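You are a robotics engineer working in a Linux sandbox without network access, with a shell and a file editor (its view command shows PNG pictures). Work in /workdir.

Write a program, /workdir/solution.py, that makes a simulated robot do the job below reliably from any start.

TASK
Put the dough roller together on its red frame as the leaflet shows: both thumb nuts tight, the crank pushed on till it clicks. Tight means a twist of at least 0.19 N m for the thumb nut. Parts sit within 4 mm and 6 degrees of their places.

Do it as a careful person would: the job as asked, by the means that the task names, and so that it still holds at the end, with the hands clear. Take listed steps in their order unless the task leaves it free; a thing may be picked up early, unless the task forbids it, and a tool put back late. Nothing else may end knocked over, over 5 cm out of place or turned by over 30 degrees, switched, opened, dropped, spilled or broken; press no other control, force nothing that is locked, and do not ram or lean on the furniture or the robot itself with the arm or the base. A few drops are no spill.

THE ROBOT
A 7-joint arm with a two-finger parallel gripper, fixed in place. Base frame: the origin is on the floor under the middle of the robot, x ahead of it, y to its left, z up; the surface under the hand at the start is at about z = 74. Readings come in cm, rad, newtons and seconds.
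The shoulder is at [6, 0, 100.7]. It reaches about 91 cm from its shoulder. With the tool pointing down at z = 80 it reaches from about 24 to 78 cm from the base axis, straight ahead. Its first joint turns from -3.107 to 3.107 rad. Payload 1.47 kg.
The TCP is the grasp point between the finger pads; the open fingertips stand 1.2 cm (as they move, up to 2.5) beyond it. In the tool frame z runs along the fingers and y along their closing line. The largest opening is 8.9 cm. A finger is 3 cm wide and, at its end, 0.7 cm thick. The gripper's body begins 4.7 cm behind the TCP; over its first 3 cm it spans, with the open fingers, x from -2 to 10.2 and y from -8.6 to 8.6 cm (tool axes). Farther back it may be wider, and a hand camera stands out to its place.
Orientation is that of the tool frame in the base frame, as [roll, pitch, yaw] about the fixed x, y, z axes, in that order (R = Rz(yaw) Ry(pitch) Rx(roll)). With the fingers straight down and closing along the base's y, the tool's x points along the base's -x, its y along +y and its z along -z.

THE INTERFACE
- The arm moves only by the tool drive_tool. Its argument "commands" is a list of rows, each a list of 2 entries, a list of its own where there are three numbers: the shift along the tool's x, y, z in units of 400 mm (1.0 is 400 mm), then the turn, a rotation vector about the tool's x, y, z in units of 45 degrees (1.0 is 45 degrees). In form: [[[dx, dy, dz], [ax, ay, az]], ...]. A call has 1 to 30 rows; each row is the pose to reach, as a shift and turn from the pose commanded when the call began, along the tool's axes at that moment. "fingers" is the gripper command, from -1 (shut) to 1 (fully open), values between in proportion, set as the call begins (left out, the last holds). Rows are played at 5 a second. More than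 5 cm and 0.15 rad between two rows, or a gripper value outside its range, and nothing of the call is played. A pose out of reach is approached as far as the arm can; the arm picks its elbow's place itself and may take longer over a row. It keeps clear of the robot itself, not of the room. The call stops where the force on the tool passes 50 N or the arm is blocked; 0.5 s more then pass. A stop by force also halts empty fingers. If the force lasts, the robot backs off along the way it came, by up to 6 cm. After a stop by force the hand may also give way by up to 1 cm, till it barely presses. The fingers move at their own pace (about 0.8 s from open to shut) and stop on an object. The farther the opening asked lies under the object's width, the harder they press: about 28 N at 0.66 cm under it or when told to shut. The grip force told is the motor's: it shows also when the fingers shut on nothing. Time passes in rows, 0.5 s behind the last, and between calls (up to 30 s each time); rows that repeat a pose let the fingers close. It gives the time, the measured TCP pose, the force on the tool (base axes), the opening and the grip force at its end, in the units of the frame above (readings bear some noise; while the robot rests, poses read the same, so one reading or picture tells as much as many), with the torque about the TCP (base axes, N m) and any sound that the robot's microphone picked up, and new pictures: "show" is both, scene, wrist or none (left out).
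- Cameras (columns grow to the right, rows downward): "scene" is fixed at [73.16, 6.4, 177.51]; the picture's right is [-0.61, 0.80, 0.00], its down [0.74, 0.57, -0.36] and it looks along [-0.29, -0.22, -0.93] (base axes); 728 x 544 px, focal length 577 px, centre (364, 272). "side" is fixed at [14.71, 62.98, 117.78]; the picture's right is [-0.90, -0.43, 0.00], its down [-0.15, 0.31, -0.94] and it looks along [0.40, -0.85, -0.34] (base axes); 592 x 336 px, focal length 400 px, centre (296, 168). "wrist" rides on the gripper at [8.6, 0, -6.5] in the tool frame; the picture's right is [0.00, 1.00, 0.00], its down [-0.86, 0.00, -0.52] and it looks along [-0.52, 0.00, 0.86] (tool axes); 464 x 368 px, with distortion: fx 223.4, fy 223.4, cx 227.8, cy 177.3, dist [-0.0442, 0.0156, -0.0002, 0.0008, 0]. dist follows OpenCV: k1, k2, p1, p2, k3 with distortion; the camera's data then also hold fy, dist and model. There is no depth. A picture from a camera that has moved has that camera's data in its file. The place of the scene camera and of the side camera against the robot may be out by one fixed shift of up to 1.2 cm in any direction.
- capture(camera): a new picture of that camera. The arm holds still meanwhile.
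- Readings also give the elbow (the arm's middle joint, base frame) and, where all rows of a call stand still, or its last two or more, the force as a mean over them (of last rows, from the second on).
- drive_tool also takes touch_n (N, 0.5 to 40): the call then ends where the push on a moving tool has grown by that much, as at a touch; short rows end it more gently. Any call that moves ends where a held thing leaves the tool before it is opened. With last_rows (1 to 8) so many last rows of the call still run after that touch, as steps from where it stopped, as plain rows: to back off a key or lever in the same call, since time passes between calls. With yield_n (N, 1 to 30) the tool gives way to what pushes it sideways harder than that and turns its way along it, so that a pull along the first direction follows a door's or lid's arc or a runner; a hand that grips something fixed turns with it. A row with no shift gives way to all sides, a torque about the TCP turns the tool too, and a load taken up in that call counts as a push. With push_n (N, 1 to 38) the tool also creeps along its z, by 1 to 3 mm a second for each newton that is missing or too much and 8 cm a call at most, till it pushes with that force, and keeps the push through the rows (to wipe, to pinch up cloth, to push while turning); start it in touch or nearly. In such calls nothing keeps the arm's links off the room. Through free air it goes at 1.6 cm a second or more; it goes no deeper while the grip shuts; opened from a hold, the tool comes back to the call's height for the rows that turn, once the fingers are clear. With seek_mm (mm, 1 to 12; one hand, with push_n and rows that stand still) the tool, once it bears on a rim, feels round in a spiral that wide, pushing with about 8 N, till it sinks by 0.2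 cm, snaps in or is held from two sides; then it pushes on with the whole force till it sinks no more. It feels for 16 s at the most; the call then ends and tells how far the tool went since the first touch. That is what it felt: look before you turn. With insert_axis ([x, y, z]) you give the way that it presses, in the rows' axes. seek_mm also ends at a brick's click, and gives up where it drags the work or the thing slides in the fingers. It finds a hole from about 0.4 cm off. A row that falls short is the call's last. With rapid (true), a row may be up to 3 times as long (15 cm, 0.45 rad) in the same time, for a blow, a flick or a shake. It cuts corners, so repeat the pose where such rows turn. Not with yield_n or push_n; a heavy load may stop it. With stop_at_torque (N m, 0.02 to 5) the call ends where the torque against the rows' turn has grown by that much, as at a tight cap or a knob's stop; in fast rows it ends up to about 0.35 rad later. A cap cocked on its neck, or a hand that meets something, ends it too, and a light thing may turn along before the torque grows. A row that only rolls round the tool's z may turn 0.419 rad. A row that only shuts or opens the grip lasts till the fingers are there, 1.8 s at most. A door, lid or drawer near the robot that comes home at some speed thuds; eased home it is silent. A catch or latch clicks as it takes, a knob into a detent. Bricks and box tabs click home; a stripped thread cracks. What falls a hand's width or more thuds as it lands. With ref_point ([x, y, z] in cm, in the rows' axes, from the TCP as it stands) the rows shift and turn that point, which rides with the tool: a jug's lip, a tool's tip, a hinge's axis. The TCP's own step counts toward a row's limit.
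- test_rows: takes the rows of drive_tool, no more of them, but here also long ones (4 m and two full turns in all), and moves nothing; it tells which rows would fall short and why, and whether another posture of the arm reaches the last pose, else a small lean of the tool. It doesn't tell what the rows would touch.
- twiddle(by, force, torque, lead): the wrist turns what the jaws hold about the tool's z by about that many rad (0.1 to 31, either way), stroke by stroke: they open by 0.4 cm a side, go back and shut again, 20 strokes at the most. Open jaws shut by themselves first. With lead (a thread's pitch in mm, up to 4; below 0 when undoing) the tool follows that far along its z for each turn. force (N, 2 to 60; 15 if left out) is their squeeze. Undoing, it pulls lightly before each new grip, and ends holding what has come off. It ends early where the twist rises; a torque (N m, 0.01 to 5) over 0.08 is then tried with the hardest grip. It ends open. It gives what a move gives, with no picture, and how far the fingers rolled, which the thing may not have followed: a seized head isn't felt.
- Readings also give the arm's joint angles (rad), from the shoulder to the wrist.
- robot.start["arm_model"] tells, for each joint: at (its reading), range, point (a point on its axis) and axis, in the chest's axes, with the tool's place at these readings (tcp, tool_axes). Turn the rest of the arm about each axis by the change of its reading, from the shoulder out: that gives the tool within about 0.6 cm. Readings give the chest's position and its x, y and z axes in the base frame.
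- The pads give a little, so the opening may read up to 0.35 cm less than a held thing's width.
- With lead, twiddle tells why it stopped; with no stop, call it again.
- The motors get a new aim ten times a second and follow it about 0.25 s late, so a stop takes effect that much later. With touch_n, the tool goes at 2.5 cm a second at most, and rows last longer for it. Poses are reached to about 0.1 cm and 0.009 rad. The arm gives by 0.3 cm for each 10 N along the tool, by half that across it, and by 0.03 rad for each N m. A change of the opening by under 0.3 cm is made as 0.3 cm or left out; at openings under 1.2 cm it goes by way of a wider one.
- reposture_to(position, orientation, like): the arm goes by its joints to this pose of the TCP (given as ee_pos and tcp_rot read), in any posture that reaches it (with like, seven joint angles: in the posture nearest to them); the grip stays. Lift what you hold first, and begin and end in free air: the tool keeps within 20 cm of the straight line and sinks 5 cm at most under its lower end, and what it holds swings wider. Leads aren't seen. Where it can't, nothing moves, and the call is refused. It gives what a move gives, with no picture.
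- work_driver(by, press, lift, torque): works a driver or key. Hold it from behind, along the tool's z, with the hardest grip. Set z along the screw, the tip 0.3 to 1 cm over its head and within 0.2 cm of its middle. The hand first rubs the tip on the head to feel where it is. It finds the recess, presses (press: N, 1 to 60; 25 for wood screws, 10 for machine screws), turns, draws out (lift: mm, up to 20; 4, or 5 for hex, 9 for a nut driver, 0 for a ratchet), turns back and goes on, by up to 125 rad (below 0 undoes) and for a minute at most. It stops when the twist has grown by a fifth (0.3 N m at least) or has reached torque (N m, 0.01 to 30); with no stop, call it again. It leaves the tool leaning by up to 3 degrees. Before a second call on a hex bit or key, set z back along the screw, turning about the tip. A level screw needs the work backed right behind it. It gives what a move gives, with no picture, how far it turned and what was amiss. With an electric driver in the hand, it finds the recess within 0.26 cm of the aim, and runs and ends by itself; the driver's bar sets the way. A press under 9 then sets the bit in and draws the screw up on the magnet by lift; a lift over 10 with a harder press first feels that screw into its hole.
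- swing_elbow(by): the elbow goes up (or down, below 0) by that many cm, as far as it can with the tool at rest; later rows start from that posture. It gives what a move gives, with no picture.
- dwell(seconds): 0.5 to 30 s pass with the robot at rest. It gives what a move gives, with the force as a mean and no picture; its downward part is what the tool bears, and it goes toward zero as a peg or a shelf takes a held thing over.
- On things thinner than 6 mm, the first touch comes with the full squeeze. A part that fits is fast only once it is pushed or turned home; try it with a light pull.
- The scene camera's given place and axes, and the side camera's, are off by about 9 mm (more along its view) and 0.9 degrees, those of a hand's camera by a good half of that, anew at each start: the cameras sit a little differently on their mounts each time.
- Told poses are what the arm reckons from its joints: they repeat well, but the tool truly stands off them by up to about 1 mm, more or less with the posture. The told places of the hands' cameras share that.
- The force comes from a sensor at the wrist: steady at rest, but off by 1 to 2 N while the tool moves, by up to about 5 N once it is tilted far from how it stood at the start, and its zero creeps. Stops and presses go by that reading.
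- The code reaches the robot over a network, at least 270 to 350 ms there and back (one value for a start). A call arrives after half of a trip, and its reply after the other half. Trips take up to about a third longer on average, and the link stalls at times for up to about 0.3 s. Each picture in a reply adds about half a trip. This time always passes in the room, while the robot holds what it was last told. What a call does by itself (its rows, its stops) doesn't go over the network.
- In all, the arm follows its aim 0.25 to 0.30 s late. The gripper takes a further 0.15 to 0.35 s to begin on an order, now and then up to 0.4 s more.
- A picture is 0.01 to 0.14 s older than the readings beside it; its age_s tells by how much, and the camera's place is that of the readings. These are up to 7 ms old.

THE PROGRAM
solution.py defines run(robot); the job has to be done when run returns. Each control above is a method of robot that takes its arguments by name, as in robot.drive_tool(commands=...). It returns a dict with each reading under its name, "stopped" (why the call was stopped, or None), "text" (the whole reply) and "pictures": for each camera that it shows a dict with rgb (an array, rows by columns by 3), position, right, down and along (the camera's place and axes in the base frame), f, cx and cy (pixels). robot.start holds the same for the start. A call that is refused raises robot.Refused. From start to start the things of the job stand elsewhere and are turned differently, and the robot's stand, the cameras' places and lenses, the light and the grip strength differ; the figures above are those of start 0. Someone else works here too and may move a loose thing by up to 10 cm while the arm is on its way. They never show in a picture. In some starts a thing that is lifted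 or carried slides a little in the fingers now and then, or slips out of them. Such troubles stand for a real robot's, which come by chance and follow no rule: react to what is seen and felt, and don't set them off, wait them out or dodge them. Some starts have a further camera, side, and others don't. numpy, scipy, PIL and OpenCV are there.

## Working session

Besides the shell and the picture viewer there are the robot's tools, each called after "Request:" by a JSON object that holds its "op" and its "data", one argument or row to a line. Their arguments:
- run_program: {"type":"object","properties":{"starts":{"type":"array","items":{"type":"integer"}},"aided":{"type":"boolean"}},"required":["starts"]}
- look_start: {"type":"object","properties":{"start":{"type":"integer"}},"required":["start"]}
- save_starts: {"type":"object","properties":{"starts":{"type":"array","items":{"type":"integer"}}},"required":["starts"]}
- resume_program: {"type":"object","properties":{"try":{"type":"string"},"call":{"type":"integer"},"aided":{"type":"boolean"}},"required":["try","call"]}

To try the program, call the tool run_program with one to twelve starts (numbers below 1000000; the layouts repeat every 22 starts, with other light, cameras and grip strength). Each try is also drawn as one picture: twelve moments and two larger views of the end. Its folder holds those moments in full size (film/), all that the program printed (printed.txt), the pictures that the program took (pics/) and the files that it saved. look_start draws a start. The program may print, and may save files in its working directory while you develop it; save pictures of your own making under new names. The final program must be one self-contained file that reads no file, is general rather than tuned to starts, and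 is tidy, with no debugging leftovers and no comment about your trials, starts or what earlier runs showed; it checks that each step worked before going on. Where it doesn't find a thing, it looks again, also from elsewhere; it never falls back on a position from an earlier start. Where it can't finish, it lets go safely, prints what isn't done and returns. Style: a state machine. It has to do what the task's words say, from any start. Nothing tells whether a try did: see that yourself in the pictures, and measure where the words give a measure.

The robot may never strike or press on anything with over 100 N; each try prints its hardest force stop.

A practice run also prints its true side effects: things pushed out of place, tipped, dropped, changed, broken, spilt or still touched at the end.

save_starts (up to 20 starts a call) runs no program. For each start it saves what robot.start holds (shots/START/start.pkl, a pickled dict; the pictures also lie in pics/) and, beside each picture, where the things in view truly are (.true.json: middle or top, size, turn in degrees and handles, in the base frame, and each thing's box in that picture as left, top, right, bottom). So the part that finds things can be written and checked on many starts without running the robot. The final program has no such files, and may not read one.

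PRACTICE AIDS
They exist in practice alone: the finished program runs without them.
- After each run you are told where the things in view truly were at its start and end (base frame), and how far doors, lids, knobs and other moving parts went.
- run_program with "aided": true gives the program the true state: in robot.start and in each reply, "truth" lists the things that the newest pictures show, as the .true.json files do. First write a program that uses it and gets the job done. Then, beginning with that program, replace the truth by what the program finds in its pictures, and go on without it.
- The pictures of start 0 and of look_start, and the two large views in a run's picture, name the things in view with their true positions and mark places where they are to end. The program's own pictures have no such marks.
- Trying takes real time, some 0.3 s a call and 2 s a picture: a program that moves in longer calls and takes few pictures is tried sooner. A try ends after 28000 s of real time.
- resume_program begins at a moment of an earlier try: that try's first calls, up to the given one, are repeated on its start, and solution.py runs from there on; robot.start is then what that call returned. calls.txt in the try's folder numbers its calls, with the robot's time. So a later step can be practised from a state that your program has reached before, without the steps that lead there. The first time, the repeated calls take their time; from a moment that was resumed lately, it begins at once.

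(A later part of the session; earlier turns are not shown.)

Request:
{"op": "run_program", "data": {
  "starts": [0,1,2,3,4,5]
}}

```text
start 0: the program ran to its end; ended at 24 s after 8 calls; force stops 0; side effects: none; picture: runs/009_start0/film.png
truly, at the start (base frame, cm): brass bearing block middle [58.5, -53.7, 74.9], turned 139.0 degrees; brass bearing block middle [50.3, -48.3, 74.9], turned -135.0 degrees; spacer block middle [39.3, -2.8, 75.7], turned 152.0 degrees; spacer block middle [48.3, -26.1, 75.7], turned -47.0 degrees; top block middle [55.1, -35.1, 75.2], turned 163.0 degrees; top block middle [42.8, -18.9, 75.2], turned -168.0 degrees; long-axled roller middle [43.5, 12.4, 76.4], turned 6.0 degrees; short-axled roller middle [50.4, 14.1, 76.4], turned 6.0 degrees; feed board middle [71.0, -1.7, 74.5], turned 173.0 degrees; feed board middle [71.3, -22.3, 74.5], turned -162.0 degrees; top plate middle [62.4, 16.0, 74.5], turned 69.0 degrees; crank middle [72.5, -31.0, 74.9], turned 9.0 degrees; thumb nut middle [65.3, -40.2, 74.7], turned 36.0 degrees; thumb nut middle [48.1, -34.3, 74.7], turned -180.0 degrees
truly, at the end (base frame, cm): brass bearing block middle [58.5, -53.7, 74.9], turned 139.0 degrees; brass bearing block middle [50.3, -48.3, 74.9], turned -135.0 degrees; spacer block middle [39.3, -2.8, 75.7], turned 152.0 degrees; spacer block middle [48.3, -26.1, 75.7], turned -47.0 degrees; top block middle [55.1, -35.1, 75.2], turned 163.0 degrees; top block middle [42.8, -18.9, 75.2], turned -168.0 degrees; long-axled roller middle [43.5, 12.4, 76.4], turned 6.0 degrees; short-axled roller middle [50.4, 14.1, 76.4], turned 6.0 degrees; feed board middle [71.0, -1.7, 74.5], turned 173.0 degrees; feed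 board middle [71.3, -22.3, 74.5], turned -162.0 degrees; top plate middle [62.4, 16.0, 74.5], turned 69.0 degrees; crank middle [72.5, -31.0, 74.9], turned 9.0 degrees; thumb nut middle [65.3, -40.2, 74.7], turned 36.0 degrees; thumb nut middle [48.1, -34.3, 74.7], turned -180.0 degrees; roller rest middle [47.1, 13.3, 75.0], turned -84.0 degrees; chilled dough ball middle [57.9, 36.2, 75.6], turned -67.0 degrees
[ 56.  -12.5] 0.8549914
  #1 drive 5 {'show': 'wrist'} -> 1.9 [49.66, -13.15, 99.31] F [-0.4, 0.2, 0.3] w 8.88  
  #2 drive 13 {'show': 'wrist'} -> 5.6 [56.67, -18.84, 99.34] F [-0.4, 0.3, 0.0] w 8.88  
  #3 drive 13 {'show': 'wrist'} -> 9.3 [62.34, -11.83, 99.33] F [-0.5, 0.0, 0.3] w 8.88  
  #4 drive 13 {'show': 'wrist'} -> 13.0 [55.3, -6.21, 99.36] F [-0.1, 0.1, 0.2] w 8.88  
  #5 drive 20 {'show': 'wrist'} -> 18.1 [48.97, -44.73, 100.03] F [-0.4, 0.2, 0.4] w 8.88  
  #6 captu 0 {'camera': 'scene'} -> None None F None w None  
  #7 drive 17 {'show': 'wrist'} -> 23.3 [58.87, 15.11, 100.0] F [0.3, -0.2, 0.1] w 8.88  
  #8 captu 0 {'camera': 'scene'} -> None None F None w None  
real 31 in calls 30

start 1: the program ran to its end; ended at 25 s after 8 calls; force stops 0; side effects: none; picture: runs/009_start1/film.png
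truly, at the start (base frame, cm): brass bearing block middle [56.9, -2.7, 74.9], turned 49.0 degrees; brass bearing block middle [40.4, -20.4, 74.9], turned -15.0 degrees; spacer block middle [74.3, -34.4, 75.7], turned 46.0 degrees; spacer block middle [51.3, -40.4, 75.7], turned 141.0 degrees; top block middle [56.2, -52.2, 75.2], turned 54.0 degrees; top block middle [43.0, -39.7, 75.2], turned 170.0 degrees; long-axled roller middle [42.0, 2.5, 76.4], turned -15.0 degrees; short-axled roller middle [49.1, 1.7, 76.4], turned -15.0 degrees; feed board middle [68.3, -7.4, 74.5], turned -47.0 degrees; feed board middle [66.7, -52.6, 74.5], turned 124.0 degrees; top plate middle [64.1, 12.1, 74.5], turned 109.0 degrees; crank middle [59.9, -41.5, 74.9], turned -5.0 degrees; thumb nut middle [70.1, -22.3, 74.7], turned -27.0 degrees; thumb nut middle [75.2, -43.5, 74.7], turned -170.0 degrees
truly, at the end (base frame, cm): brass bearing block middle [56.9, -2.7, 74.9], turned 49.0 degrees; brass bearing block middle [40.4, -20.4, 74.9], turned -15.0 degrees; spacer block middle [74.3, -34.4, 75.7], turned 46.0 degrees; spacer block middle [51.3, -40.4, 75.7], turned 141.0 degrees; top block middle [56.2, -52.2, 75.2], turned 54.0 degrees; top block middle [43.0, -39.7, 75.2], turned 170.0 degrees; long-axled roller middle [42.0, 2.5, 76.4], turned -15.0 degrees; short-axled roller middle [49.1, 1.7, 76.4], turned -15.0 degrees; feed board middle [68.3, -7.4, 74.5], turned -47.0 degrees; feed board middle [66.7, -52.6, 74.5], turned 124.0 degrees; top plate middle [64.1, 12.1, 74.5], turned 109.0 degrees; crank middle [59.9, -41.5, 74.9], turned -5.0 degrees; thumb nut middle [70.1, -22.3, 74.7], turned -27.0 degrees; thumb nut middle [75.2, -43.5, 74.7], turned -170.0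 degrees; roller rest middle [45.7, 2.1, 75.0], turned -104.0 degrees; chilled dough ball middle [57.9, 31.2, 75.6], turned -67.0 degrees
[ 57.5 -19. ] 0.85331196
  #1 drive 6 {'show': 'wrist'} -> 2.1 [51.08, -18.97, 99.31] F [0.3, -0.1, 0.0] w 8.9  
  #2 drive 13 {'show': 'wrist'} -> 5.9 [57.49, -25.38, 99.27] F [-0.1, 0.0, -0.3] w 8.9  
  #3 drive 13 {'show': 'wrist'} -> 9.7 [63.84, -19.02, 99.28] F [-0.1, 0.1, -0.2] w 8.9  
  #4 drive 13 {'show': 'wrist'} -> 13.4 [57.53, -12.62, 99.31] F [0.0, 0.1, 0.0] w 8.9  
  #5 drive 20 {'show': 'wrist'} -> 18.6 [43.91, -49.05, 100.02] F [0.1, 0.0, -0.3] w 8.9  
  #6 captu 0 {'camera': 'scene'} -> None None F None w None  
  #7 drive 17 {'show': 'wrist'} -> 23.9 [60.18, 9.39, 100.0] F [0.0, 0.0, -0.4] w 8.9  
  #8 captu 0 {'camera': 'scene'} -> None None F None w None  
real 31 in calls 30

start 2: the program ran to its end; ended at 25 s after 8 calls; force stops 0; side effects: none; picture: runs/009_start2/film.png
truly, at the start (base frame, cm): brass bearing block middle [56.4, -37.7, 74.9], turned -150.0 degrees; brass bearing block middle [67.9, -26.6, 74.9], turned 133.0 degrees; spacer block middle [56.0, -31.2, 75.7], turned -26.0 degrees; spacer block middle [36.4, -30.3, 75.7], turned -12.0 degrees; top block middle [66.5, -12.9, 75.2], turned 89.0 degrees; top block middle [69.3, -19.1, 75.2], turned 160.0 degrees; long-axled roller middle [45.3, 29.8, 76.4], turned -10.0 degrees; short-axled roller middle [52.4, 29.5, 76.4], turned -10.0 degrees; feed board middle [68.7, 16.6, 74.5], turned -89.0 degrees; feed board middle [40.4, -13.1, 74.5], turned -160.0 degrees; top plate middle [68.8, 31.7, 74.5], turned -138.0 degrees; crank middle [56.3, -20.4, 74.9], turned 16.0 degrees; thumb nut middle [79.7, -32.3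, 74.7], turned 90.0 degrees; thumb nut middle [59.6, -11.4, 74.7], turned -135.0 degrees
truly, at the end (base frame, cm): brass bearing block middle [56.4, -37.7, 74.9], turned -150.0 degrees; brass bearing block middle [67.9, -26.6, 74.9], turned 133.0 degrees; spacer block middle [56.0, -31.2, 75.7], turned -26.0 degrees; spacer block middle [36.4, -30.3, 75.7], turned -12.0 degrees; top block middle [66.5, -12.9, 75.2], turned 89.0 degrees; top block middle [69.3, -19.1, 75.2], turned 160.0 degrees; long-axled roller middle [45.3, 29.8, 76.4], turned -10.0 degrees; short-axled roller middle [52.4, 29.5, 76.4], turned -10.0 degrees; feed board middle [68.7, 16.6, 74.5], turned -89.0 degrees; feed board middle [40.4, -13.1, 74.5], turned -160.0 degrees; top plate middle [68.8, 31.7, 74.5], turned -138.0 degrees; crank middle [56.3, -20.4, 74.9], turned 16.0 degrees; thumb nut middle [79.7, -32.3, 74.7], turned 90.0 degrees; thumb nut middle [59.6, -11.4, 74.7], turned -135.0 degrees; roller rest middle [48.9, 29.7, 75.0], turned -100.0 degrees; chilled dough ball middle [51.7, 51.4, 75.6], turned -108.0 degrees
[55.5  0.5] 0.8145286
  #1 drive 5 {'show': 'wrist'} -> 1.9 [49.49, -1.78, 99.23] F [0.2, -0.1, -0.3] w 8.87  
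  #2 drive 13 {'show': 'wrist'} -> 5.7 [57.79, -5.52, 99.33] F [0.4, -0.1, 0.1] w 8.87  
  #3 drive 13 {'show': 'wrist'} -> 9.4 [61.5, 2.74, 99.27] F [-0.1, 0.0, -0.1] w 8.87  
  #4 drive 13 {'show': 'wrist'} -> 13.1 [53.26, 6.48, 99.36] F [0.0, 0.0, -0.1] w 8.87  
  #5 drive 20 {'show': 'wrist'} -> 18.3 [58.88, -32.42, 100.03] F [0.2, 0.2, 0.2] w 8.87  
  #6 captu 0 {'camera': 'scene'} -> None None F None w None  
  #7 drive 17 {'show': 'wrist'} -> 23.6 [53.25, 27.96, 99.97] F [0.2, -0.3, -0.5] w 8.87  
  #8 captu 0 {'camera': 'scene'} -> None None F None w None  
real 31 in calls 30

start 3: the program crashed; ended at 5 s after 2 calls; force stops 0; side effects: none; picture: runs/009_start3/film.png
truly, at the start (base frame, cm): brass bearing block middle [38.5, -28.9, 74.9], turned 165.0 degrees; brass bearing block middle [52.7, -37.8, 74.9], turned 122.0 degrees; spacer block middle [29.4, -43.1, 75.7], turned -88.0 degrees; spacer block middle [47.1, -35.9, 75.7], turned 156.0 degrees; top block middle [42.0, -56.0, 75.2], turned 39.0 degrees; top block middle [27.1, -38.0, 75.2], turned 47.0 degrees; long-axled roller middle [43.6, -1.2, 76.4], turned -22.0 degrees; short-axled roller middle [50.5, -3.0, 76.4], turned -22.0 degrees; feed board middle [70.1, -18.4, 74.5], turned -162.0 degrees; feed board middle [70.7, -32.1, 74.5], turned -73.0 degrees; top plate middle [77.3, 2.2, 74.5], turned 13.0 degrees; crank middle [61.4, -37.9, 74.9], turned 15.0 degrees; thumb nut middle [52.9, -44.5, 74.7], turned 105.0 degrees; thumb nut middle [68.9, -57.3, 74.7], turned -38.0 degrees; roller rest middle [47.2, -2.1, 75.0], turned -112.0 degrees
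truly, at the end (base frame, cm): brass bearing block middle [38.5, -28.9, 74.9], turned 165.0 degrees; brass bearing block middle [52.7, -37.8, 74.9], turned 122.0 degrees; spacer block middle [29.4, -43.1, 75.7], turned -88.0 degrees; spacer block middle [47.1, -35.9, 75.7], turned 156.0 degrees; top block middle [42.0, -56.0, 75.2], turned 39.0 degrees; top block middle [27.1, -38.0, 75.2], turned 47.0 degrees; long-axled roller middle [43.6, -1.2, 76.4], turned -22.0 degrees; short-axled roller middle [50.5, -3.0, 76.4], turned -22.0 degrees; feed board middle [70.1, -18.4, 74.5], turned -162.0 degrees; feed board middle [70.7, -32.1, 74.5], turned -73.0 degrees; top plate middle [77.3, 2.2, 74.5], turned 13.0 degrees; crank middle [61.4, -37.9, 74.9], turned 15.0 degrees; thumb nut middle [52.9, -44.5, 74.7], turned 105.0 degrees; thumb nut middle [68.9, -57.3, 74.7], turned -38.0 degrees; roller rest middle [47.2, -2.1, 75.0], turned -112.0 degrees; leaflet middle [87.6, -31.3, 87.3], turned -88.0 degrees
[ 55. -22.] 0.82709867
  #1 drive 7 {'show': 'wrist'} -> 2.4 [48.56, -21.57, 99.28] F [0.2, 0.0, -0.1] w 8.89  
  #2 drive 13 {'show': 'wrist'} -> 4.4 [49.99, -23.06, 99.18] F [-0.3, -0.1, 0.2] w 8.89  {'out of reach, approached as far as the arm can': 'row 4 (row 4: joint 7 at its end (1 is at the shoulder); short by 0.9 cm and 0.157 rad)'}
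real 6 in calls 6
Traceback (most recent call last):
  File "solution.py", line 892, in run
    b.look(b.viewpoint(t,29,az+tw*DEG))
    ~~~~~~^^^^^^^^^^^^^^^^^^^^^^^^^^^^^
  File "solution.py", line 859, in look
    self.travel(self.arm.pulled_in(goal), opening, "wrist")
    ~~~~~~~~~~~^^^^^^^^^^^^^^^^^^^^^^^^^^^^^^^^^^^^^^^^^^^^
  File "solution.py", line 851, in travel
    raise Setback("stopped on the way: %s" % arm.reply["stopped"])
<run_path>.Setback: stopped on the way: None

start 4: the program ran to its end; ended at 25 s after 8 calls; force stops 0; side effects: none; picture: runs/009_start4/film.png
truly, at the start (base frame, cm): brass bearing block middle [66.5, -32.1, 74.9], turned 76.0 degrees; brass bearing block middle [61.4, -20.8, 74.9], turned -156.0 degrees; spacer block middle [58.9, -28.1, 75.7], turned 77.0 degrees; spacer block middle [39.7, -16.7, 75.7], turned -109.0 degrees; top block middle [77.7, -41.6, 75.2], turned -20.0 degrees; top block middle [49.6, -28.3, 75.2], turned 125.0 degrees; long-axled roller middle [46.0, 20.9, 76.4], turned -32.0 degrees; short-axled roller middle [52.5, 18.1, 76.4], turned -32.0 degrees; feed board middle [65.2, 13.1, 74.5], turned 67.0 degrees; feed board middle [78.2, -14.3, 74.5], turned -84.0 degrees; top plate middle [70.8, -10.4, 74.5], turned 89.0 degrees; crank middle [69.2, -26.0, 74.9], turned 10.0 degrees; thumb nut middle [53.0, -41.7, 74.7], turned -31.0 degrees; thumb nut middle [48.5, -13.7, 74.7], turned -128.0 degrees
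truly, at the end (base frame, cm): brass bearing block middle [66.5, -32.1, 74.9], turned 76.0 degrees; brass bearing block middle [61.4, -20.8, 74.9], turned -156.0 degrees; spacer block middle [58.9, -28.1, 75.7], turned 77.0 degrees; spacer block middle [39.7, -16.7, 75.7], turned -109.0 degrees; top block middle [77.7, -41.6, 75.2], turned -20.0 degrees; top block middle [49.6, -28.3, 75.2], turned 125.0 degrees; long-axled roller middle [46.0, 20.9, 76.4], turned -32.0 degrees; short-axled roller middle [52.5, 18.1, 76.4], turned -32.0 degrees; feed board middle [65.2, 13.1, 74.5], turned 67.0 degrees; feed board middle [78.2, -14.3, 74.5], turned -84.0 degrees; top plate middle [70.8, -10.4, 74.5], turned 89.0 degrees; crank middle [69.2, -26.0, 74.9], turned 10.0 degrees; thumb nut middle [53.0, -41.7, 74.7], turned -31.0 degrees; thumb nut middle [48.5, -13.7, 74.7], turned -128.0 degrees; roller rest middle [49.4, 19.5, 75.0], turned -121.0 degrees; chilled dough ball middle [56.7, 46.4, 75.6], turned -108.0 degrees
[62. -4.] 0.8503253
  #1 drive 10 {'show': 'wrist'} -> 3.1 [55.86, -5.77, 99.32] F [0.0, 0.0, 0.0] w 8.88  
  #2 drive 13 {'show': 'wrist'} -> 6.7 [63.74, -10.25, 99.31] F [-0.3, 0.2, 0.1] w 8.88  
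  #3 drive 13 {'show': 'wrist'} -> 10.4 [68.13, -2.32, 99.25] F [-0.2, -0.2, 0.2] w 8.88  
  #4 drive 13 {'show': 'wrist'} -> 14.0 [60.22, 2.1, 99.27] F [-0.2, 0.0, 0.1] w 8.88  
  #5 drive 20 {'show': 'wrist'} -> 19.1 [56.1, -36.62, 100.01] F [0.0, 0.1, 0.1] w 8.88  
  #6 captu 0 {'camera': 'scene'} -> None None F None w None  
  #7 drive 17 {'show': 'wrist'} -> 24.0 [55.43, 24.01, 99.9] F [0.0, -0.2, 0.7] w 8.88  
  #8 captu 0 {'camera': 'scene'} -> None None F None w None  
real 29 in calls 28

start 5: the program ran to its end; ended at 25 s after 8 calls; force stops 0; side effects: none; picture: runs/009_start5/film.png
truly, at the start (base frame, cm): brass bearing block middle [59.0, -40.2, 74.9], turned -179.0 degrees; brass bearing block middle [69.3, -39.4, 74.9], turned -13.0 degrees; spacer block middle [38.1, -35.9, 75.7], turned 100.0 degrees; spacer block middle [42.0, -23.3, 75.7], turned 87.0 degrees; top block middle [47.4, -12.3, 75.2], turned -3.0 degrees; top block middle [59.5, -27.3, 75.2], turned -141.0 degrees; long-axled roller middle [47.2, 9.1, 76.4], turned 18.0 degrees; short-axled roller middle [53.6, 12.1, 76.4], turned 18.0 degrees; feed board middle [73.6, -3.2, 74.5], turned -141.0 degrees; feed board middle [73.7, -17.6, 74.5], turned -84.0 degrees; top plate middle [68.5, 11.9, 74.5], turned -81.0 degrees; crank middle [74.0, -29.4, 74.9], turned 8.0 degrees; thumb nut middle [62.7, -49.1, 74.7], turned -160.0 degrees; thumb nut middle [47.7, -38.7, 74.7], turned 179.0 degrees
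truly, at the end (base frame, cm): brass bearing block middle [59.0, -40.2, 74.9], turned -179.0 degrees; brass bearing block middle [69.3, -39.4, 74.9], turned -13.0 degrees; spacer block middle [38.1, -35.9, 75.7], turned 100.0 degrees; spacer block middle [42.0, -23.3, 75.7], turned 87.0 degrees; top block middle [47.4, -12.3, 75.2], turned -3.0 degrees; top block middle [59.5, -27.3, 75.2], turned -141.0 degrees; long-axled roller middle [47.2, 9.1, 76.4], turned 18.0 degrees; short-axled roller middle [53.6, 12.1, 76.4], turned 18.0 degrees; feed board middle [73.6, -3.2, 74.5], turned -141.0 degrees; feed board middle [73.7, -17.6, 74.5], turned -84.0 degrees; top plate middle [68.5, 11.9, 74.5], turned -81.0 degrees; crank middle [74.0, -29.4, 74.9], turned 8.0 degrees; thumb nut middle [62.7, -49.1, 74.7], turned -160.0 degrees; thumb nut middle [47.7, -38.7, 74.7], turned 179.0 degrees; roller rest middle [50.5, 10.7, 75.0], turned -72.0 degrees; chilled dough ball middle [56.7, 36.4, 75.6], turned -108.0 degrees
[ 61.  -13.5] 0.8433768
  #1 drive 7 {'show': 'wrist'} -> 2.3 [54.67, -14.09, 99.28] F [-0.3, -0.3, 0.0] w 8.89  
  #2 drive 13 {'show': 'wrist'} -> 6.1 [61.67, -19.89, 99.28] F [-0.2, -0.5, -0.1] w 8.89  
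  #3 drive 13 {'show': 'wrist'} -> 9.8 [67.29, -12.78, 99.23] F [-0.3, -0.4, 0.5] w 8.89  
  #4 drive 13 {'show': 'wrist'} -> 13.6 [60.29, -7.09, 99.24] F [0.0, -0.4, 0.0] w 8.89  
  #5 drive 20 {'show': 'wrist'} -> 18.7 [49.25, -44.47, 100.02] F [0.0, -0.3, 0.1] w 8.89  
  #6 captu 0 {'camera': 'scene'} -> None None F None w None  
  #7 drive 17 {'show': 'wrist'} -> 23.9 [58.79, 15.36, 99.98] F [0.0, 0.4, -0.3] w 8.89  
  #8 captu 0 {'camera': 'scene'} -> None None F None w None  
real 29 in calls 28
```

```bash
cd /workdir; ls -ld --time-style=full-iso runs/*/solution.py runs/*/log.pkl | tail -14; tail -n 20 runs/009_start0/printed.txt
```

```text
-rw-r--r-- 1 agent agent  1541819 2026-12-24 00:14:17.074909055 +0000 runs/008_start11/log.pkl
-rw-r--r-- 1 agent agent     5686 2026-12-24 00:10:38.661509716 +0000 runs/008_start11/solution.py
-rw-r--r-- 1 agent agent  7765415 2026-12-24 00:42:55.840987025 +0000 runs/009_start0/log.pkl
-rw-r--r-- 1 agent agent    42150 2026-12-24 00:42:23.796460173 +0000 runs/009_start0/solution.py
-rw-r--r-- 1 agent agent  7765487 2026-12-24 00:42:56.712986986 +0000 runs/009_start1/log.pkl
-rw-r--r-- 1 agent agent    42150 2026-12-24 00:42:24.355412877 +0000 runs/009_start1/solution.py
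-rw-r--r-- 1 agent agent  7765425 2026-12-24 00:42:56.224987008 +0000 runs/009_start2/log.pkl
-rw-r--r-- 1 agent agent    42150 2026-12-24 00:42:23.924970323 +0000 runs/009_start2/solution.py
-rw-r--r-- 1 agent agent  3329439 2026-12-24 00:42:31.488988119 +0000 runs/009_start3/log.pkl
-rw-r--r-- 1 agent agent    42150 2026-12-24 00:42:24.113408420 +0000 runs/009_start3/solution.py
-rw-r--r-- 1 agent agent  7765749 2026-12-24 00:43:23.024985804 +0000 runs/009_start4/log.pkl
-rw-r--r-- 1 agent agent    42150 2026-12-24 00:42:52.884559767 +0000 runs/009_start4/solution.py
-rw-r--r-- 1 agent agent  7765540 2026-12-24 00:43:22.844985812 +0000 runs/009_start5/log.pkl
-rw-r--r-- 1 agent agent    42150 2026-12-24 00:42:52.860656439 +0000 runs/009_start5/solution.py
[ 56.  -12.5] 0.8549914
  #1 drive 5 {'show': 'wrist'} -> 1.9 [49.66, -13.15, 99.31] F [-0.4, 0.2, 0.3] w 8.88  
  #2 drive 13 {'show': 'wrist'} -> 5.6 [56.67, -18.84, 99.34] F [-0.4, 0.3, 0.0] w 8.88  
  #3 drive 13 {'show': 'wrist'} -> 9.3 [62.34, -11.83, 99.33] F [-0.5, 0.0, 0.3] w 8.88  
  #4 drive 13 {'show': 'wrist'} -> 13.0 [55.3, -6.21, 99.36] F [-0.1, 0.1, 0.2] w 8.88  
  #5 drive 20 {'show': 'wrist'} -> 18.1 [48.97, -44.73, 100.03] F [-0.4, 0.2, 0.4] w 8.88  
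  #6 captu 0 {'camera': 'scene'} -> None None F None w None  
  #7 drive 17 {'show': 'wrist'} -> 23.3 [58.87, 15.11, 100.0] F [0.3, -0.2, 0.1] w 8.88  
  #8 captu 0 {'camera': 'scene'} -> None None F None w None  
real 31 in calls 30
```

```bash
cd /workdir; ls; ls src tmp runs; wc -l src/*.py; cat src/a_geometry.py
```

```text
pics
runs
shots
solution.py
src
start0
tmp
runs:
002_start1
004_start0
005_start0
006_start11
007_start11
008_start11
009_start0
009_start1
009_start2
009_start3
009_start4
009_start5

src:
a_geometry.py
b_models.py
c_vision.py
d_motion.py
e_world.py

tmp:
a.png
b.png
ba.py
c.png
fr.pkl
fr.py
fr2.pkl
fr2.py
kin.py
lay.py
lf.py
lib0.py
mont.py
ov.py
pa.py
rec.py
sc0.png
sc12.png
sc18.png
sc6.png
st.py
w0.png
w12.png
  180 src/a_geometry.py
  201 src/b_models.py
  243 src/c_vision.py
  150 src/d_motion.py
   86 src/e_world.py
  860 total
"""Assembles the dough roller on its red frame. Lengths are in cm, angles in rad, forces in N."""
import copy
import itertools

import cv2
import numpy as np
from scipy import ndimage
from scipy.spatial.transform import Rotation

TABLE = 74.0
X, Y, Z = np.eye(3)
DEG = np.pi / 180


# ---------------------------------------------------------------- poses (4 x 4 matrices)

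def pose(position=(0, 0, 0), turn=(0, 0, 0)):
    """The pose with this position and this rotation vector."""
    T = np.eye(4)
    T[:3, :3] = cv2.Rodrigues(np.array(turn, float))[0]
    T[:3, 3] = position
    return T


def flat(x, y, yaw, z=TABLE):
    return pose((x, y, z), (0, 0, yaw))


def inverse(T):
    U = np.eye(4)
    U[:3, :3] = T[:3, :3].T
    U[:3, 3] = -U[:3, :3] @ T[:3, 3]
    return U


def apply(T, points):
    return np.asarray(points, float) @ T[:3, :3].T + T[:3, 3]


def shifted(T, by):
    return pose(by) @ T


def raised(T, height):
    return shifted(T, Z * height)


def at_height(T, z):
    return raised(T, z - T[2, 3])


def turn_of(T):
    return Rotation.from_matrix(T[:3, :3]).as_rotvec()


def yaw_of(T):
    return np.arctan2(T[1, 0], T[0, 0])


def wrap(angle, period=2 * np.pi):
    return (angle + period / 2) % period - period / 2


def norm(v):
    return np.linalg.norm(v, axis=-1)


def apart(A, B):
    return norm(A[:3, 3] - B[:3, 3])


def between(A, B, share):
    D = inverse(A) @ B
    return A @ pose(D[:3, 3] * share, turn_of(D) * share)


# ---------------------------------------------------------------- shapes

class Shape:
    """A body of boxes and axis-parallel cylinders, with sample points on its sharp edges."""

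    def __init__(self, step=0.25):
        self.step = step
        self.lo, self.hi, self.round = np.zeros((0, 3)), np.zeros((0, 3)), np.zeros(0, int)
        self.points, self.tangents = np.zeros((0, 3)), np.zeros((0, 3))
        self.limbs = []

    def solid(self, x, y, z, round_about=-1):
        span = np.sort([x, y, z])
        self.lo, self.hi = np.vstack([self.lo, span[:, 0]]), np.vstack([self.hi, span[:, 1]])
        self.round = np.append(self.round, round_about)
        return span

    def samples(self, length):
        n = max(1, round(length / self.step))
        return (np.arange(n) + 0.5) / n

    def line(self, a, b):
        a, b = np.array(a, float), np.array(b, float)
        share = self.samples(norm(b - a))
        self.points = np.vstack([self.points, a + np.outer(share, b - a)])
        self.tangents = np.vstack([self.tangents, np.tile((b - a) / norm(b - a), (len(share), 1))])

    def arc(self, axis, centre, radius, start=0.0, end=2 * np.pi):
        u, v = np.eye(3)[(axis + 1) % 3], np.eye(3)[(axis + 2) % 3]
        angle = start + (end - start) * self.samples(max(radius, 1.5 * self.step) * (end - start))[:, None]
        self.points = np.vstack([self.points, centre + radius * (np.cos(angle) * u + np.sin(angle) * v)])
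        self.tangents = np.vstack([self.tangents, np.cos(angle) * v - np.sin(angle) * u])

    def box(self, x, y, z):
        span = self.solid(x, y, z)
        for axis in range(3):
            for i, j in itertools.product((0, 1), repeat=2):
                a = np.zeros(3)
                a[(axis + 1) % 3], a[(axis + 2) % 3] = span[(axis + 1) % 3, i], span[(axis + 2) % 3, j]
                self.line(a + np.eye(3)[axis] * span[axis, 0], a + np.eye(3)[axis] * span[axis, 1])

    def rod(self, axis, centre, radius, ends, rims=(True, True)):
        """A cylinder; `centre` holds its two other coordinates in x, y, z order."""
        span = [(c - radius, c + radius) for c in centre]
        span.insert(axis, ends)
        self.solid(*span, round_about=axis)
        a, b = (np.insert(np.array(centre, float), axis, end) for end in ends)
        for end, rim in zip((a, b), rims):
            if rim:
                self.arc(axis, end, radius)
        self.limbs.append((a + np.outer(self.samples(norm(b - a)), b - a), np.eye(3)[axis], radius))

    def finish(self):
        """Drops the edge samples that lie where two solids join smoothly."""
        u = np.cross(self.tangents, np.eye(3)[np.argmin(abs(self.tangents), axis=1)])
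        v = np.cross(self.tangents, u)
        filled = sum((self.distance(self.points + 0.02 * (i * u + j * v)) < 0).astype(int)
                     for i in (-1, 1) for j in (-1, 1))
        keep = (filled < 4) & ((filled != 2) | (abs(self.tangents).max(axis=1) < 1 - 1e-9))
        self.points, self.tangents = self.points[keep], self.tangents[keep]
        return self

    def distance(self, points):
        """Signed distance of points to the body."""
        half = (self.hi - self.lo) / 2
        d = points[:, None] - (self.hi + self.lo) / 2
        q = abs(d) - half
        for k in np.flatnonzero(self.round >= 0):
            i, j = (self.round[k] + 1) % 3, (self.round[k] + 2) % 3
            q[:, k, i], q[:, k, j] = np.hypot(d[:, k, i], d[:, k, j]) - half[k, i], -1e3
        return (norm(np.maximum(q, 0)) + np.minimum(q.max(axis=2), 0)).min(axis=1)

    def hides(self, points, eye, grow=-0.03):
        """Whether the body, grown by `grow`, stands between the eye and each point."""
        ray = eye - points
        ray = np.where(abs(ray) < 1e-9, 1e-9, ray)[:, None]
        a, b = (self.lo - grow - points[:, None]) / ray, (self.hi + grow - points[:, None]) / ray
        near, far = np.maximum(np.minimum(a, b).max(axis=2), 0), np.minimum(np.maximum(a, b).min(axis=2), 1)
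        for k in np.flatnonzero((self.round >= 0) & (near < far).any(axis=0)):
            across = np.arange(3) != self.round[k]
            radius = (self.hi[k] - self.lo[k])[across][0] / 2 + grow
            o, r = (points - (self.hi[k] + self.lo[k]) / 2)[:, across], ray[:, 0, across]
            mid = -(o * r).sum(axis=1) / (r * r).sum(axis=1)
            half = np.sqrt(np.maximum(radius ** 2 - norm(o + mid[:, None] * r) ** 2, 0)) / norm(r)
            near[:, k], far[:, k] = np.maximum(near[:, k], mid - half), np.minimum(far[:, k], mid + half)
        return (near < far).any(axis=1)

    def outline(self, eye):
        """All edge samples for an eye at this place, the cylinders' limbs included."""
        points, tangents = [self.points], [self.tangents]
        for centres, axis, radius in self.limbs:
            to_eye = eye - centres[0]
            to_eye -= axis * (to_eye @ axis)
            cos = min(radius / max(norm(to_eye), 1e-6), 1.0)
            u = to_eye / max(norm(to_eye), 1e-6)
            for side in (-1, 1):
                points.append(centres + radius * (cos * u + side * np.sqrt(1 - cos ** 2) * np.cross(axis, u)))
                tangents.append(np.tile(axis, (len(centres), 1)))
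        return np.vstack(points), np.vstack(tangents)

    def seen_from(self, eye):
        points, tangents = self.outline(eye)
        keep = ~self.hides(points, eye)
        return points[keep], tangents[keep]
```

```bash
cd /workdir; cat src/b_models.py
```

```text
# ---------------------------------------------------------------- the things of the job
# The frame's x runs from its label to its back and its y along the rollers, toward the gears.

FORK_Y, FORK_FLOOR, POST_TOP, STUD_X, STUD_TOP = 6.6, 5.2, 12.9, 1.98, 14.6
PEG_X, PEG_Y, PEG_FOOT, PEG_TOP = 4.4, 3.5, 7.3, 8.05
LOWER_AXLE, UPPER_AXLE, AXLE_END = 7.0, 10.5, 9.9
HUB_LENGTH, CRANK_ARM = 1.85, 4.45
LEAFLET_WIDTH, LEAFLET_LENGTH, LEAFLET_SLOPE = 42.0, 30.0, 62 * DEG


def frame_shape():
    s = Shape(0.5)
    s.box((-7.2, 7.2), (-8, 8), (0, 0.65))
    for v in (-1, 1):
        y = (v * (FORK_Y - 0.58), v * (FORK_Y + 0.58))
        s.box((-1.2, 1.2), (v * 8, v * 10.2), (0, 0.22))
        s.box((-1.26, 1.26), y, (0.65, FORK_FLOOR))
        for u in (-1, 1):
            s.box((u * 1.26, u * 2.69), y, (0.65, POST_TOP))
            radius, top = (0.37, POST_TOP + 0.7) if u == v else (0.4, STUD_TOP - 0.1)
            s.rod(2, (u * STUD_X, v * FORK_Y), radius, (POST_TOP, top), (False, True))
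            s.rod(2, (u * PEG_X, v * PEG_Y), 0.68, (0.65, PEG_FOOT))
            s.rod(2, (u * PEG_X, v * PEG_Y), 0.33, (PEG_FOOT, PEG_TOP), (False, True))
    return s.finish()


def block_shape(height, saddle_below, saddle_above):
    """An H-shaped block whose grooves ride on a fork's posts, with half-round saddles for the axles."""
    s, r = Shape(0.15), 0.53
    s.solid((-r, r), (-0.95, 0.95), (r * saddle_below, height - r * saddle_above))
    for u in (-1, 1):
        s.solid((u * r, u * 1.2), (-0.95, 0.95), (0, height))
        for v in (-1, 1):
            s.solid((u * 1.1, u * 1.6), (v * 0.645, v * 0.95), (0, height))
            for x, y in ((1.2, 0.645), (1.6, 0.645), (1.6, 0.95)):
                s.line((u * x, v * y, 0), (u * x, v * y, height))
        for z, saddle, start in ((0, saddle_below, -np.pi / 2), (height, saddle_above, np.pi / 2)):
            half = [(r * saddle, 0.95), (1.6, 0.95), (1.6, 0.645), (1.2, 0.645)]
            corners = [(u * x, y, z) for x, y in half] + [(u * x, -y, z) for x, y in half[::-1]]
            for a, b in zip(corners, corners[1:] + corners[:int(saddle)]):
                s.line(a, b)
            if saddle:
                s.arc(1, (0, u * 0.95, z), r, start, start + np.pi)
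    return s


def slab_shape(width, length, holes, bore):
    s = Shape(0.3)
    s.solid((-width / 2, width / 2), (-length / 2, length / 2), (0, 1))
    corners = [(u * width / 2, v * length / 2, 1) for u, v in ((1, 1), (-1, 1), (-1, -1), (1, -1))]
    for a, b in zip(corners, corners[1:] + corners[:1]):
        s.line(a, b)
    s.step = 0.12
    for x, y in holes:
        s.arc(2, (x, y, 1), bore)
    return s


def roller_shape(axle_end):
    s = Shape(0.3)
    s.rod(1, (0, 0), 1.6, (-5.4, 5.4))
    s.rod(1, (0, 0), 0.49, (-axle_end, -5.4), (True, False))
    s.rod(1, (0, 0), 0.49, (5.4, 7.9), (False, False))
    s.rod(1, (0, 0), 1.78, (7.9, 8.8))
    return s


def nut_shape():
    s = Shape(0.15)
    s.rod(2, (0, 0), 1.3, (0.42, 1.5))
    s.arc(2, (0, 0, 1.5), 0.42)
    s.solid((-0.8, 0.8), (-0.8, 0.8), (0, 0.5), round_about=2)
    return s


def crank_shape():
    """The hub's back is at the origin, its bore opens along y and the arm runs along x."""
    s = Shape(0.15)
    s.rod(1, (0, 0), 0.9, (0, HUB_LENGTH))
    s.arc(1, (0, HUB_LENGTH, 0), 0.5)
    s.solid((0, CRANK_ARM + 0.6), (0, 0.48), (-0.55, 0.55))
    for y in (0, 0.48):
        s.line((0.8, y, 0.55), (CRANK_ARM, y, 0.55))
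    s.rod(1, (CRANK_ARM, 0), 0.85, (-3.22, -0.15), (True, False))
    return s


def box_shape(x, y, z, step=1.0):
    s = Shape(step)
    s.box(x, y, z)
    return s


def leaflet_shape():
    """The sheet alone; its x runs up the slope from the middle of its lower edge."""
    s, w = Shape(1.0), LEAFLET_WIDTH / 2
    s.solid((0, LEAFLET_LENGTH), (-w, w), (-0.4, 0))
    corners = [(0, -w, 0), (0, w, 0), (LEAFLET_LENGTH, w, 0), (LEAFLET_LENGTH, -w, 0)]
    for a, b in zip(corners, corners[1:] + corners[:1]):
        s.line(a, b)
    return s


def ramp(value, low, high):
    return np.clip((value - low) / (high - low), 0, 1)


def tint(name, rgb):
    """How well colours, given against the table's own grey, suit a tint: from 0 to 1."""
    r, g, b = rgb[..., 0], rgb[..., 1], rgb[..., 2]
    level = (r + g + b) / 3 + 0.03
    if name == "red":
        return ramp((r - np.maximum(g, b)) / level, 0.25, 0.6) * ramp((r - g) / (abs(r - b) + 0.01), 0.55, 0.8)
    if name == "yellow":
        return ramp((g - b) / level, 0.2, 0.5) * ramp((r - g) / level, -0.05, 0.05)
    if name == "blue":
        return ramp((b - r) / level, 0.2, 0.6)
    grey = ramp((rgb.max(axis=-1) - rgb.min(axis=-1)) / (level + 0.2), 0.3, 0.17)
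    if name == "black":
        return grey * ramp(level, 0.85, 0.55)
    if name == "white":
        return grey * ramp(level, 0.6, 1.3)
    return grey * ramp(level, 0.5, 0.8)


class Kind:
    """A kind of part: its shape, the patch that shows its tint, and how it lies on the table."""

    def __init__(self, name, shape, tint_name, patch, period, level, lift=0.0):
        self.name, self.shape, self.tint, self.period = name, shape, tint_name, period
        self.patch = np.array(list(itertools.product(*(np.linspace(a, b, n) for a, b, n in patch))))
        self.level = level
        self.upright = pose((0, 0, lift))


def block_kind(name, tint_name, height, below, above):
    patch = ((-0.9, 0.9, 5), (-0.6, 0.6, 3), (height - 0.6, height - 0.1, 2))
    return Kind(name, block_shape(height, below, above), tint_name, patch, np.pi, height)


def roller_kind(name, tint_name, axle_end):
    patch = ((-1.2, 1.2, 7), (8.25, 8.45, 2), (0.3, 1.0, 2))
    return Kind(name, roller_shape(axle_end), tint_name, patch, 2 * np.pi, 0.0, 2.4)


FRAME = Kind("frame", frame_shape(), "red", ((-5, 6.5, 12), (-7.3, 7.3, 14), (0.65, 0.65, 1)), np.pi, 0.65)
BRASS = block_kind("brass bearing block", "yellow", 1.8, False, True)
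SPACER = block_kind("spacer block", "white", 3.5, True, True)
TOP_BLOCK = block_kind("top block", "black", 2.4, True, False)
LONG_ROLLER = roller_kind("long-axled roller", "blue", AXLE_END)
SHORT_ROLLER = roller_kind("short-axled roller", "yellow", AXLE_END - 2)
BOARD = Kind("feed board", slab_shape(5, 10.4, [(0, -PEG_Y), (0, PEG_Y)], 0.42), "white",
             ((-1.9, 1.9, 4), (-4.6, 4.6, 9), (1, 1, 1)), np.pi, 1.0)
PLATE = Kind("top plate", slab_shape(5.4, 15.6, itertools.product((-STUD_X, STUD_X), (-FORK_Y, FORK_Y)), 0.45),
             "steel", ((-2, 2, 4), (-5.5, 5.5, 9), (1, 1, 1)), np.pi, 1.0)
NUT = Kind("thumb nut", nut_shape(), "black", ((-0.7, 0.7, 4), (-0.7, 0.7, 4), (1.2, 1.2, 1)), 0.0, 1.5)
CRANK = Kind("crank", crank_shape(), "black", ((CRANK_ARM - 0.4, CRANK_ARM + 0.4, 3), (-2.8, -0.5, 7), (0, 0, 1)),
             2 * np.pi, 0.0, 0.9)
LEAFLET = leaflet_shape()
ROLLER_REST = box_shape((-6.3, 6.3), (-5, 5), (0, 1.0))
LABEL = np.array([(-6.0, y, 0.65) for y in np.linspace(-3.8, 3.8, 15)])


# ---------------------------------------------------------------- the hand and the arm

FULL_OPENING = 8.9
WRIST_BACK, WRIST_OFFSET, UPPER_ARM, FOREARM = 24.7, 7.6, 29.77, 35.12
POINTING_DOWN = pose(turn=(0, np.pi, 0))
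HAND_SHAPES = {}


def tip_length(opening):
    """How far the fingertips stand beyond the TCP."""
    return np.sqrt(5.5 ** 2 - (opening / 2 - 0.9) ** 2) - 2.99


def hand_shape(opening):
    opening = round(float(opening), 1)
    if opening not in HAND_SHAPES:
        s, tip, pad = Shape(0.8), tip_length(opening), opening / 2
        widest = min(pad + 5.1, 7.05 + (pad - 2.2) * 0.72)
        for v in (-1, 1):
            s.box((-1.6, 1.6), (v * pad, v * (pad + 0.7)), (tip - 4, tip))
            s.box((-1.3, 1.3), (v * pad, v * (pad + 1.15)), (tip - 3.5, tip - 0.25))
            s.box((-1.2, 1.2), (v * pad, v * (pad + 1.5)), (tip - 3.5, tip - 0.65))
            s.box((-1.6, 1.6), (v * (pad + 0.2), v * (pad + 2.2)), (tip - 6.5, tip - 3.5))
            s.box((-1.2, 1.2), (v * (pad + 2.2), v * (pad + 3.2)), (tip - 8, tip - 4.2))
            s.box((-0.9, 0.9), (v * (pad + 3.2), v * widest), (tip - 10, tip - 5.2))
        s.step = 1.2
        s.box((-2.3, 2.3), (-5.2, 5.2), (-7, -4.7))
        s.box((-3.0, 3.0), (-5.2, 5.2), (-11, -7))
        s.box((-3.9, 3.9), (-5.5, 5.5), (-20, -11))
        s.box((-5.7, -3), (-1.9, 1.9), (-12.6, -7.9))
        s.box((3, 7), (-0.6, 0.6), (-13, -7.4))
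        s.fingers = copy.copy(s)
        s.box((7, 10.4), (-1.6, 1.6), (-9.2, -5))
        HAND_SHAPES[opening] = s
    return HAND_SHAPES[opening]


CAMERA_PLACE, CAMERA_LOOK = np.array([8.6, 0, -6.5]), np.array([-0.517, 0, 0.856])
```

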